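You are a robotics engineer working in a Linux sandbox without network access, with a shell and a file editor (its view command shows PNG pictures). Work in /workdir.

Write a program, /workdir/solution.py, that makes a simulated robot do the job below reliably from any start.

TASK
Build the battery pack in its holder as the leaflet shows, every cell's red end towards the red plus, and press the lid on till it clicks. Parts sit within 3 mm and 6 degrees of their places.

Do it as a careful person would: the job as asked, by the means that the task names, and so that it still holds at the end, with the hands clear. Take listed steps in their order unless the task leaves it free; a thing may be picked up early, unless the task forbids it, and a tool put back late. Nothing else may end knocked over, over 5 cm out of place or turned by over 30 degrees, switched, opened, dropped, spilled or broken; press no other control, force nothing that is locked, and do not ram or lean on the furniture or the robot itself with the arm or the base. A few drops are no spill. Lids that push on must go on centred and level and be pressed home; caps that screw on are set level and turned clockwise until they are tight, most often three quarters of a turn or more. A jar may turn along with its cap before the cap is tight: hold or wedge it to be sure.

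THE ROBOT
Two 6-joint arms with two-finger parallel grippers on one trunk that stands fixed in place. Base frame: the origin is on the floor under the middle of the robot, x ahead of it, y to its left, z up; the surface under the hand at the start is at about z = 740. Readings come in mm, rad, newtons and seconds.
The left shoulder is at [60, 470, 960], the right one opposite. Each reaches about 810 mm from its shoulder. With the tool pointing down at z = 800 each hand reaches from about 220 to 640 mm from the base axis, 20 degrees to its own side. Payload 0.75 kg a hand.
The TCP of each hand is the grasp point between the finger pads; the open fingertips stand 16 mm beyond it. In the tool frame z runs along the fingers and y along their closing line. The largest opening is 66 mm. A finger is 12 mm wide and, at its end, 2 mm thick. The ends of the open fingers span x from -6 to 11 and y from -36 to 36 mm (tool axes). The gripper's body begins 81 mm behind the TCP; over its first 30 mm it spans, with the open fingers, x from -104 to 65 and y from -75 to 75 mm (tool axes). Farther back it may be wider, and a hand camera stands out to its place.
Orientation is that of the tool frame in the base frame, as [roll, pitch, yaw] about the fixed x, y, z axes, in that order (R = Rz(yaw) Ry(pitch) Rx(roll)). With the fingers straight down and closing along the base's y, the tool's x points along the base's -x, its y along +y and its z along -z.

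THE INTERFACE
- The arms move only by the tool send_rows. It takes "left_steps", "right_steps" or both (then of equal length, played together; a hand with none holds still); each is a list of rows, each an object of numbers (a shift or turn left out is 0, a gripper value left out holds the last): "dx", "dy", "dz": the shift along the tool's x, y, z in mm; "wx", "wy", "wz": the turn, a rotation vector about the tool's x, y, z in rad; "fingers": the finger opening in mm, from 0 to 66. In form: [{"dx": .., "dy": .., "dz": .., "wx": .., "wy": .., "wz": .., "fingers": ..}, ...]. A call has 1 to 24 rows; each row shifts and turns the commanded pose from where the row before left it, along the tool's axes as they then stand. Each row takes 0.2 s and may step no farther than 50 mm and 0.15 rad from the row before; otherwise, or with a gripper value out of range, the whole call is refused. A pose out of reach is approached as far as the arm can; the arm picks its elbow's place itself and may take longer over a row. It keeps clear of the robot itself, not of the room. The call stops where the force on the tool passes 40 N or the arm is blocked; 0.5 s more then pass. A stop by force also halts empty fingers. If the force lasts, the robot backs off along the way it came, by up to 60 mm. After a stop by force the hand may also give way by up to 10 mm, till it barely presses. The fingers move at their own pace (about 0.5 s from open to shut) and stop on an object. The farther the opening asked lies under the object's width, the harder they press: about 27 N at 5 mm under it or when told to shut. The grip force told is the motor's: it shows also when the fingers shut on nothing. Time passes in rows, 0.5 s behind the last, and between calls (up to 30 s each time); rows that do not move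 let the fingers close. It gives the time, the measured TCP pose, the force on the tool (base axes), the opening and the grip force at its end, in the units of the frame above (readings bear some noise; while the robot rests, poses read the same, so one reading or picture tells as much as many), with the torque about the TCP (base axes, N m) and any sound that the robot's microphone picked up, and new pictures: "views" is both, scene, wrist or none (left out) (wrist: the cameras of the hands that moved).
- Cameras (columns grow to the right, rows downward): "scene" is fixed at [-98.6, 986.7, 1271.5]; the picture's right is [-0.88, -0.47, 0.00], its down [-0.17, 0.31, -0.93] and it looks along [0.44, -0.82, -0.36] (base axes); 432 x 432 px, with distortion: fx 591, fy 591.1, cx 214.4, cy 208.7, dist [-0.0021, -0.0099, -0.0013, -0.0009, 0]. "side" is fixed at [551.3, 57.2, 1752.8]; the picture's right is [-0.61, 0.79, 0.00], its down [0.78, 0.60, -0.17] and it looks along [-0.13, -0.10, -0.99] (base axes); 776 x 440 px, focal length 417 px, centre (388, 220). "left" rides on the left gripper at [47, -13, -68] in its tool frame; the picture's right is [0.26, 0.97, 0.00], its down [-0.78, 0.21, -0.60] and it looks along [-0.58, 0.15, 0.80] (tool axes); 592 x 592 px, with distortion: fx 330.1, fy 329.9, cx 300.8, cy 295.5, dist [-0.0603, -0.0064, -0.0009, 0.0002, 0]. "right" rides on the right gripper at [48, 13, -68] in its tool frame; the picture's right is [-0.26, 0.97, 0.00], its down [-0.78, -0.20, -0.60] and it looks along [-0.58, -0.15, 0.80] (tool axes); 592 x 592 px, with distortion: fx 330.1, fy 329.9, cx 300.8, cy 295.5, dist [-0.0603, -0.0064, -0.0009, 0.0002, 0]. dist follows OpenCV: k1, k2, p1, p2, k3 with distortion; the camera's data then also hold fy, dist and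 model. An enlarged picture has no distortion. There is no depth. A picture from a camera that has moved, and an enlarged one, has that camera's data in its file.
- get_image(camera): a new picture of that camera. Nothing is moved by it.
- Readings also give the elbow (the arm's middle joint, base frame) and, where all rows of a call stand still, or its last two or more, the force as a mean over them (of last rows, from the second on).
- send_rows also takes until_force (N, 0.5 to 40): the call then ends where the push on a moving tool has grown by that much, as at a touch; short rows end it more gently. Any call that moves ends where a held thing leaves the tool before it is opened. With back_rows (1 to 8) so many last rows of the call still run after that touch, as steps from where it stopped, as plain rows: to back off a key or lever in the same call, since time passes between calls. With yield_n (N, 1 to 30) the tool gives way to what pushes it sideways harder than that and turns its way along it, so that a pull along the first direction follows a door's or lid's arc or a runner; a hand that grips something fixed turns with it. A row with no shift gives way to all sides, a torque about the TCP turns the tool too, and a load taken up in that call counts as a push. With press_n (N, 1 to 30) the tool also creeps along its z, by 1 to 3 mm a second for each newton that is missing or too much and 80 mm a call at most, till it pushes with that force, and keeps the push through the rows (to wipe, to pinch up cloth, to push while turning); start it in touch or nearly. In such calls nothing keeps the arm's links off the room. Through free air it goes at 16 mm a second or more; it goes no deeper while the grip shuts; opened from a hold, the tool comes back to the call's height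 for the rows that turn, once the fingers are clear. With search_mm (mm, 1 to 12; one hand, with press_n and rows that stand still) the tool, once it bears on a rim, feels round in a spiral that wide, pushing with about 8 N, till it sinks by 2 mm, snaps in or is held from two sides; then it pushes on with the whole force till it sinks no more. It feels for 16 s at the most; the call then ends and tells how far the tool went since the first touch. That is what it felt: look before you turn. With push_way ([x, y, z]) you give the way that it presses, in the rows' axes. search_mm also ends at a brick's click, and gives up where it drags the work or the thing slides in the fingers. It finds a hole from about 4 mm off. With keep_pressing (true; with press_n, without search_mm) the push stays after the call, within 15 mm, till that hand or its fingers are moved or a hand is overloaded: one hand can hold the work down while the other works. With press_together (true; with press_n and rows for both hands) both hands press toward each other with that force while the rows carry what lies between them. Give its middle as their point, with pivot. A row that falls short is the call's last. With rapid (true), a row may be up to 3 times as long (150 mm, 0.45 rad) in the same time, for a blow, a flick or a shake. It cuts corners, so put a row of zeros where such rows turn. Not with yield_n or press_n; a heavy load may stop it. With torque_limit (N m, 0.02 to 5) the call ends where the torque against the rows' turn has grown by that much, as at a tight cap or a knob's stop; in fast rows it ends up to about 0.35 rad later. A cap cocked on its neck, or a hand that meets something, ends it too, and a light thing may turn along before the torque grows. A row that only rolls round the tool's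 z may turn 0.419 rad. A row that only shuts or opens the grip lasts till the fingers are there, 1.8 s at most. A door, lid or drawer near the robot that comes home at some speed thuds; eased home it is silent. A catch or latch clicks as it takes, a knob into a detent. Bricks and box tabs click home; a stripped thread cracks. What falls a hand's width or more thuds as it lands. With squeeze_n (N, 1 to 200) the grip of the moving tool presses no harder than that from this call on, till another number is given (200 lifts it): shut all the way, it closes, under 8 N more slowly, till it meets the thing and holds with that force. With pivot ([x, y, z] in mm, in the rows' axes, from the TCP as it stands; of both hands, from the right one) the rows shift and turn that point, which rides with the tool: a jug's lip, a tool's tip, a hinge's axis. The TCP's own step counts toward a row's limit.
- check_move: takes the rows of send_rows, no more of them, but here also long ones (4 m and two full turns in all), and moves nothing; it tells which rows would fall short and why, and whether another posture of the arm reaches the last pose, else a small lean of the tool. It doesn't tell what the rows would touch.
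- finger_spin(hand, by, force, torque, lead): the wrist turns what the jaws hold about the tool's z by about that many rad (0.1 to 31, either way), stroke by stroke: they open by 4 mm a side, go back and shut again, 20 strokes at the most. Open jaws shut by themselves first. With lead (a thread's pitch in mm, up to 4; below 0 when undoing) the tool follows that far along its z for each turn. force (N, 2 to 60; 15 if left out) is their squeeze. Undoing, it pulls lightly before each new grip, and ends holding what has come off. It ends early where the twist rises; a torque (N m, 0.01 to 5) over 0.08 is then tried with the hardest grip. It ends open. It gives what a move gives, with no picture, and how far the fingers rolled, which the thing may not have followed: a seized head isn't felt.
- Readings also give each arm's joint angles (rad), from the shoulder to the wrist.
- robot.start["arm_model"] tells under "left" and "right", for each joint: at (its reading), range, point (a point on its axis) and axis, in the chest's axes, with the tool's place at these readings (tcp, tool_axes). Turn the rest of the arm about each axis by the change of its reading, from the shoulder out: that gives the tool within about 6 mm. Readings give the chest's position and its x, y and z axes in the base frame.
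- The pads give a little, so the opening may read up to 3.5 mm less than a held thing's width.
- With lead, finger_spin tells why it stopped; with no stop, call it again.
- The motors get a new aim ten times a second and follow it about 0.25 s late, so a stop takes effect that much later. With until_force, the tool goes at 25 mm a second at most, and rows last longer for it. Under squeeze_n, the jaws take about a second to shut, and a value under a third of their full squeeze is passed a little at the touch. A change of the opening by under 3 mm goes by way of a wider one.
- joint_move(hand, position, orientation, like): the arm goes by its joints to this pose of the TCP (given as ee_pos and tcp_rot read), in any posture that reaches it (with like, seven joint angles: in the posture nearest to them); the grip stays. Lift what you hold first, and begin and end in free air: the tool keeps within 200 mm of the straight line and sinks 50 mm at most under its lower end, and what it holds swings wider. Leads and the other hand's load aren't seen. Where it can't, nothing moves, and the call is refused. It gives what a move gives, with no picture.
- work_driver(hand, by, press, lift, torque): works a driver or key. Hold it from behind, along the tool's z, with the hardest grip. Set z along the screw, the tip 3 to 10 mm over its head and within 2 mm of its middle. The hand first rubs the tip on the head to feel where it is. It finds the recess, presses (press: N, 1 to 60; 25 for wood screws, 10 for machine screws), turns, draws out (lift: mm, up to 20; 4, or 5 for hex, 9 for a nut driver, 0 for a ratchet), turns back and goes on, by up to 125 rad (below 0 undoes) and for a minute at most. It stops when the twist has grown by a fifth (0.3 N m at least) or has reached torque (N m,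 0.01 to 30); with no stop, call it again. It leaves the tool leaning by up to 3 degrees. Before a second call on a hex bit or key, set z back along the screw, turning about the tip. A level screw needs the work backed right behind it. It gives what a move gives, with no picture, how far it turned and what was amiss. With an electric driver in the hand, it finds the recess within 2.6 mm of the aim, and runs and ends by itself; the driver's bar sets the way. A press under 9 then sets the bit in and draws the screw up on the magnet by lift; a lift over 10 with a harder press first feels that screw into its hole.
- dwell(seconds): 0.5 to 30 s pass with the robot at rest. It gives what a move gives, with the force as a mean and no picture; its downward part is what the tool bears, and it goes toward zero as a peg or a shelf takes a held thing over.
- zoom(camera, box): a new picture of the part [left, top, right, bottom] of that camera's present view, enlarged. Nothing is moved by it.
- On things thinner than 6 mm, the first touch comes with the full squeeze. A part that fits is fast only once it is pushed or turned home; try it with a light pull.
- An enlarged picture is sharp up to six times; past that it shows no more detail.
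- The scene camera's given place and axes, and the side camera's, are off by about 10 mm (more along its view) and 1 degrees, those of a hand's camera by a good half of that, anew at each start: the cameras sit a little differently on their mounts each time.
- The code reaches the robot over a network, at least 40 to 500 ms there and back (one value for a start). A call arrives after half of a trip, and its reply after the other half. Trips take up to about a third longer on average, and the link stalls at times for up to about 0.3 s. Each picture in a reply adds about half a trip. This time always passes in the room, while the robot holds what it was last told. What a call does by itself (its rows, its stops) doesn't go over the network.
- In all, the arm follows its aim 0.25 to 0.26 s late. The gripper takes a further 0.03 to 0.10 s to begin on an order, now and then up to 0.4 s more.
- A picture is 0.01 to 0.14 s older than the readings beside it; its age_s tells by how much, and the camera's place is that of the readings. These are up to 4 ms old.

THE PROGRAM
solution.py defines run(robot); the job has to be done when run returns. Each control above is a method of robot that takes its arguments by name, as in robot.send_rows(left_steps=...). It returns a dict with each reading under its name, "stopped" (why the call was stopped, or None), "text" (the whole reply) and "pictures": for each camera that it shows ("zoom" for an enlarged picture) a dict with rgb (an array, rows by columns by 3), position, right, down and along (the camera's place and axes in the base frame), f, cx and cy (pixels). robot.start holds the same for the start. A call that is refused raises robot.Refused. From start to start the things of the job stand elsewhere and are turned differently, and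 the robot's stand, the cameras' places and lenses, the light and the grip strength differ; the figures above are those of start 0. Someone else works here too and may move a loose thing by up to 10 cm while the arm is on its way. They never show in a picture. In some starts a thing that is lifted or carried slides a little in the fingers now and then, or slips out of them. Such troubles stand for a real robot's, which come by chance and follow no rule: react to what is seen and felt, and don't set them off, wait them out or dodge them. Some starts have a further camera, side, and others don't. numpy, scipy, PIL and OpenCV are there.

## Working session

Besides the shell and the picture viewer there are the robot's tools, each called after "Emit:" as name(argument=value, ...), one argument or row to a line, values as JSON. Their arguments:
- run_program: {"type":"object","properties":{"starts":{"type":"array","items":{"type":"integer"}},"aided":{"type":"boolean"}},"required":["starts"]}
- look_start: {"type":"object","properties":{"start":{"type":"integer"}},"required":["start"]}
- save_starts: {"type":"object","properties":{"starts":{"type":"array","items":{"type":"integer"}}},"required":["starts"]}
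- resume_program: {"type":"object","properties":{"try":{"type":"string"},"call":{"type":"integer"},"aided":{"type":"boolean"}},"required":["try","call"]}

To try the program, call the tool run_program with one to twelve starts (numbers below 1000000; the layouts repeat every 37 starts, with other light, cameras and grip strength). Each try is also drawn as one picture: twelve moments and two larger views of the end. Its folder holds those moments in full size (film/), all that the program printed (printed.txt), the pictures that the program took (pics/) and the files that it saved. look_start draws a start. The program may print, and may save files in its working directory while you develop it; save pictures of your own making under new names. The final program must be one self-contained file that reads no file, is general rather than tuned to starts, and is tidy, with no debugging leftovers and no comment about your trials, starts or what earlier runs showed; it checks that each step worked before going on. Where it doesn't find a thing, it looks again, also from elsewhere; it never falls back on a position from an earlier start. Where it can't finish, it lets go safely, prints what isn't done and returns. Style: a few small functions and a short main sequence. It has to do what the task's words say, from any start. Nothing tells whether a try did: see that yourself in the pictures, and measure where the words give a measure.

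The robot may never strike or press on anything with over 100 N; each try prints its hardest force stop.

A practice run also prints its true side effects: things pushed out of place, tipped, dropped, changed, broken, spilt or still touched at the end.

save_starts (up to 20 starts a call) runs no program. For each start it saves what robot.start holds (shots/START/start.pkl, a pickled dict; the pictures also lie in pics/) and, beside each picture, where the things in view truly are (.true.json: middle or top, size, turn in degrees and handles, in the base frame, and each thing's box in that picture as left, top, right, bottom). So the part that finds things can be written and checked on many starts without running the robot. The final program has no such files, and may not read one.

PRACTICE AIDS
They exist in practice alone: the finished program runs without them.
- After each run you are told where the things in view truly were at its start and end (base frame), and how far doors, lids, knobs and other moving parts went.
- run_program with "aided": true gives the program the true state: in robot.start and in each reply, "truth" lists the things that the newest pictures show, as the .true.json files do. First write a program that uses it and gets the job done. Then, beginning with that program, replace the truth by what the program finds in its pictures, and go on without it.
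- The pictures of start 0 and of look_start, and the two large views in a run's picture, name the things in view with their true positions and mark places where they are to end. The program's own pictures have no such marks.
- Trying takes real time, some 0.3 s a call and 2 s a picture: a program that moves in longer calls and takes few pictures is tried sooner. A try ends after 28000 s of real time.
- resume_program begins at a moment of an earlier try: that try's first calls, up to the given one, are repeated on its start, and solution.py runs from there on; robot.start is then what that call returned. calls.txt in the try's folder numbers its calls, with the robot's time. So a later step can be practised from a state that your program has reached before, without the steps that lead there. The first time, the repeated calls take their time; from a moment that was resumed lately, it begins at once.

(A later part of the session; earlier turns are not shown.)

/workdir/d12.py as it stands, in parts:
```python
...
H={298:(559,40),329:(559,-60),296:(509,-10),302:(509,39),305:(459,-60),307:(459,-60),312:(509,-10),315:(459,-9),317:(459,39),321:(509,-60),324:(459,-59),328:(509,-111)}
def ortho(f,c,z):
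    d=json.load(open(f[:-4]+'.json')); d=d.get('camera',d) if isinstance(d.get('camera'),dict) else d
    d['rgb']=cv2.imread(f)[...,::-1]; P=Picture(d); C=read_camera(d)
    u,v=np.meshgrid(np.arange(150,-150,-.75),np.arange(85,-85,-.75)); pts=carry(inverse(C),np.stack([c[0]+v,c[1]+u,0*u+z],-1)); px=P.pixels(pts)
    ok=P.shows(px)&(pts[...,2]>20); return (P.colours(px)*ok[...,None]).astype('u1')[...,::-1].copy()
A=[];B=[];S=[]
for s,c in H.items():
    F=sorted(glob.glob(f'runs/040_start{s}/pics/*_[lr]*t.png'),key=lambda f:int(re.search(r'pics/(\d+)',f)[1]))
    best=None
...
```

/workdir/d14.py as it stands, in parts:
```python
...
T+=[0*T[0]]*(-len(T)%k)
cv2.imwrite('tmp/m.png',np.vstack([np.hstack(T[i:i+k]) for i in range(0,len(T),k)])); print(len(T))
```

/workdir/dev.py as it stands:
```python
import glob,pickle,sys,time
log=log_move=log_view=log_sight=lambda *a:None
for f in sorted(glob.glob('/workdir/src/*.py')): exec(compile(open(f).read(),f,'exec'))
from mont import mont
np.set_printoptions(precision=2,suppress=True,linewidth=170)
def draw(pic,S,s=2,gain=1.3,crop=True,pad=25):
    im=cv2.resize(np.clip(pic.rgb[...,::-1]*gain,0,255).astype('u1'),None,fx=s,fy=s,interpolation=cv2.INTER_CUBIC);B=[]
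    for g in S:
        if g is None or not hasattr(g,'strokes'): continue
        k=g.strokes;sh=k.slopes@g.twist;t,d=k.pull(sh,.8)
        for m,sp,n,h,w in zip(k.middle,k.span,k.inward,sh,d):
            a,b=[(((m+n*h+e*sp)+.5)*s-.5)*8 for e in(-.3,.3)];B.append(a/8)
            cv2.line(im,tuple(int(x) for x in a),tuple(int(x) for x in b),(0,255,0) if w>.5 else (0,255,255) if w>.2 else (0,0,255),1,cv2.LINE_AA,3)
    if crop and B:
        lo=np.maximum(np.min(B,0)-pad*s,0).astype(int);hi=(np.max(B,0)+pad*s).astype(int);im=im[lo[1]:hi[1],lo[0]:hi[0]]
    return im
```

View /workdir/tmp/end_a.png

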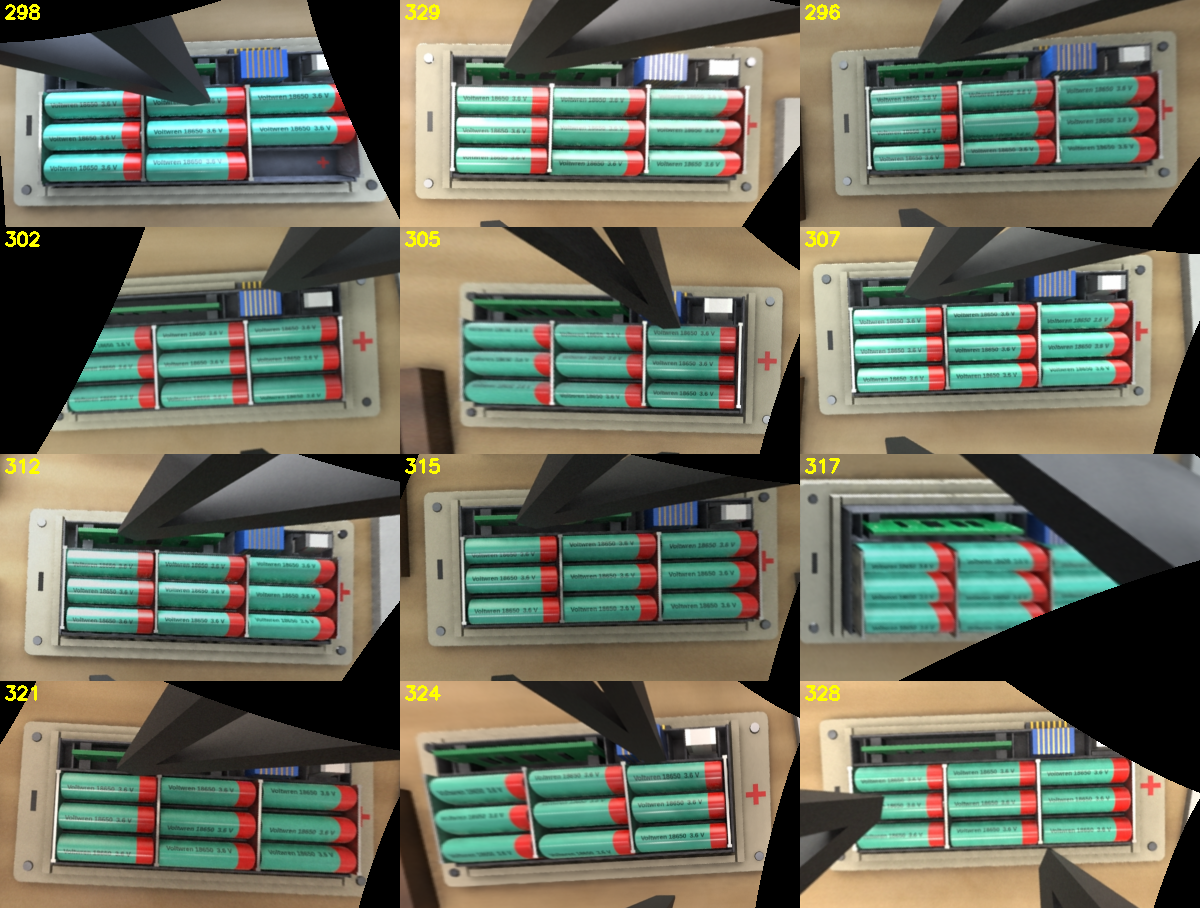

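View /workdir/tmp/end_b.png

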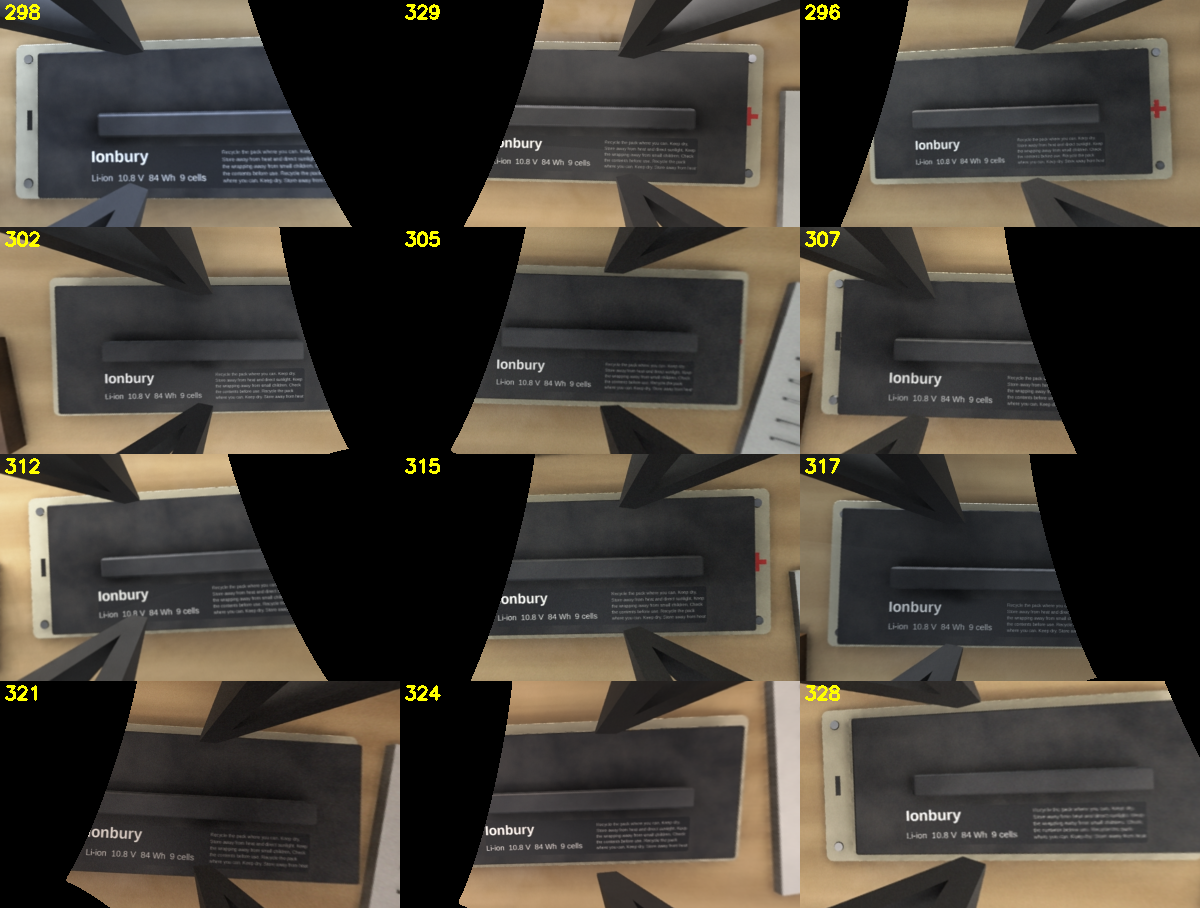

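View /workdir/tmp/end_s.png

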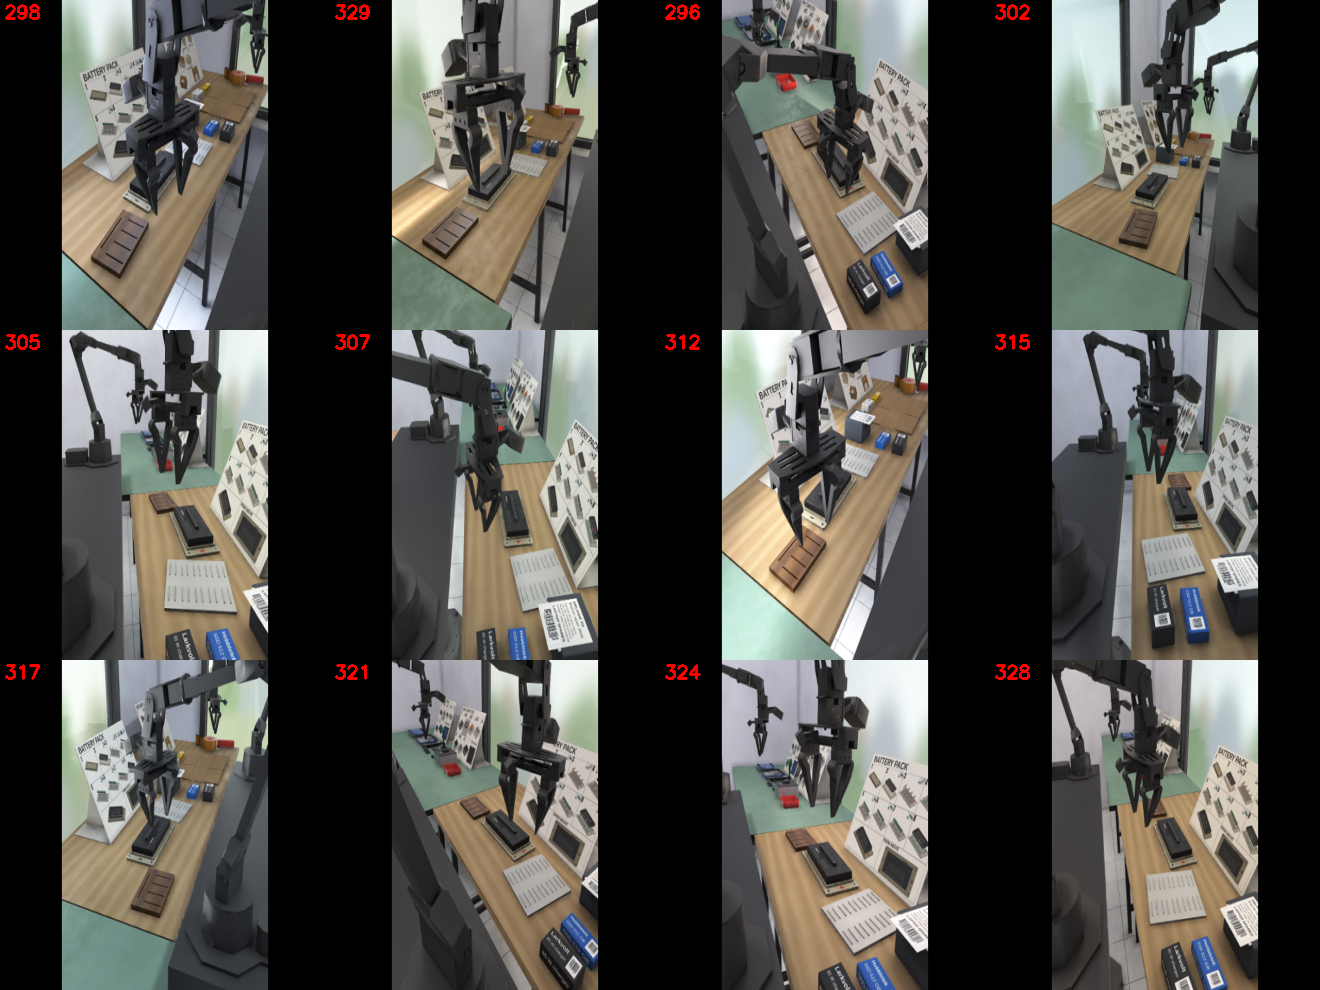

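```bash
cd /workdir; python - <<'E'
exec(open('d12.py').read().split('A=[];B=[]')[0])
T=[]
for s in (298,317,328):
    F=sorted(glob.glob(f'runs/040_start{s}/pics/*_[lr]*t.png'),key=lambda f:int(re.search(r'pics/(\d+)',f)[1])); L=[]
    for f in F[-45:]:
        im=ortho(f,H[s],765); b,g,r=im[:,230:].astype(int).transpose(2,0,1)
        L.append((((g-r>35)&(g>70)).sum()+2*((b-r>50)).sum()+2*((b>190)&(abs(r-b)<15))[:90].sum(),f,im))
    for sc,f,im in sorted(sorted(L,key=lambda x:-x[0])[:3],key=lambda x:x[1]):
        cv2.putText(im,f'{s} {f.split("/")[-1][:-4]}',(4,18),0,.6,(0,255,255),2); T.append(im)
cv2.imwrite('tmp/m.png',np.vstack([np.hstack(T[i:i+3]) for i in (0,3,6)]))
E
rm -rf __pycache__; grep -n -i "start [0-9]\|trial\|earlier\|open(\|pickle" solution.py | head; wc -l solution.py; cmp solution.py runs/040_start328/solution.py && echo same
```

```text
1735 solution.py
same
```

View /workdir/tmp/m.png

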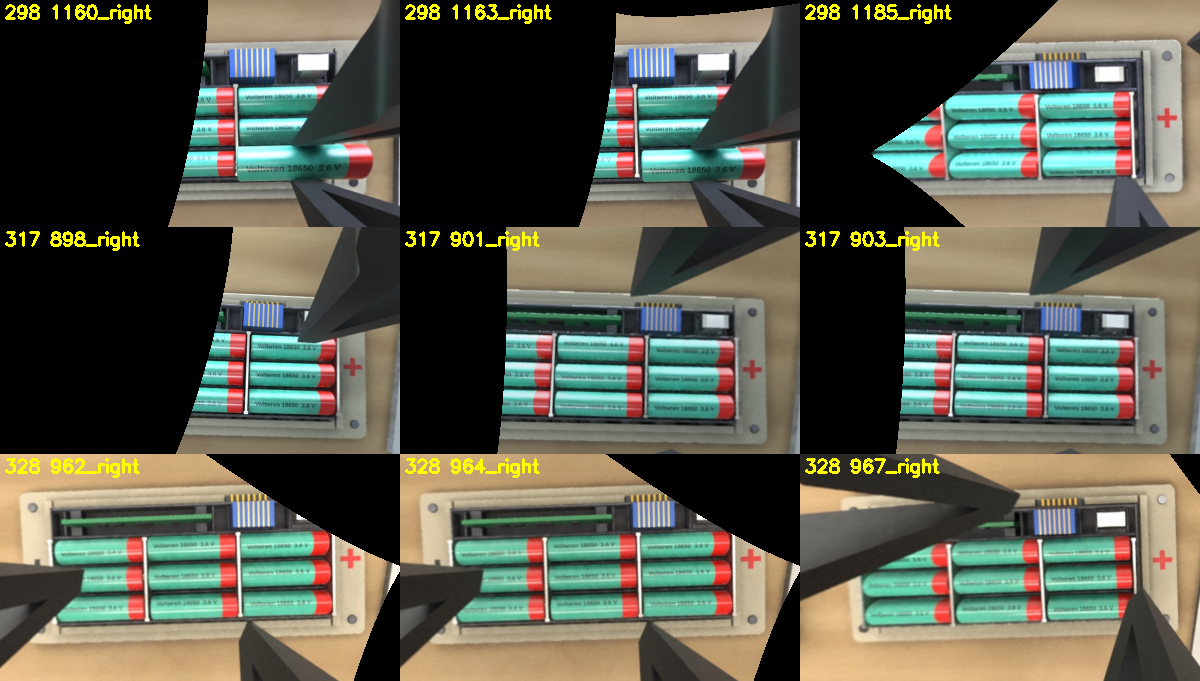

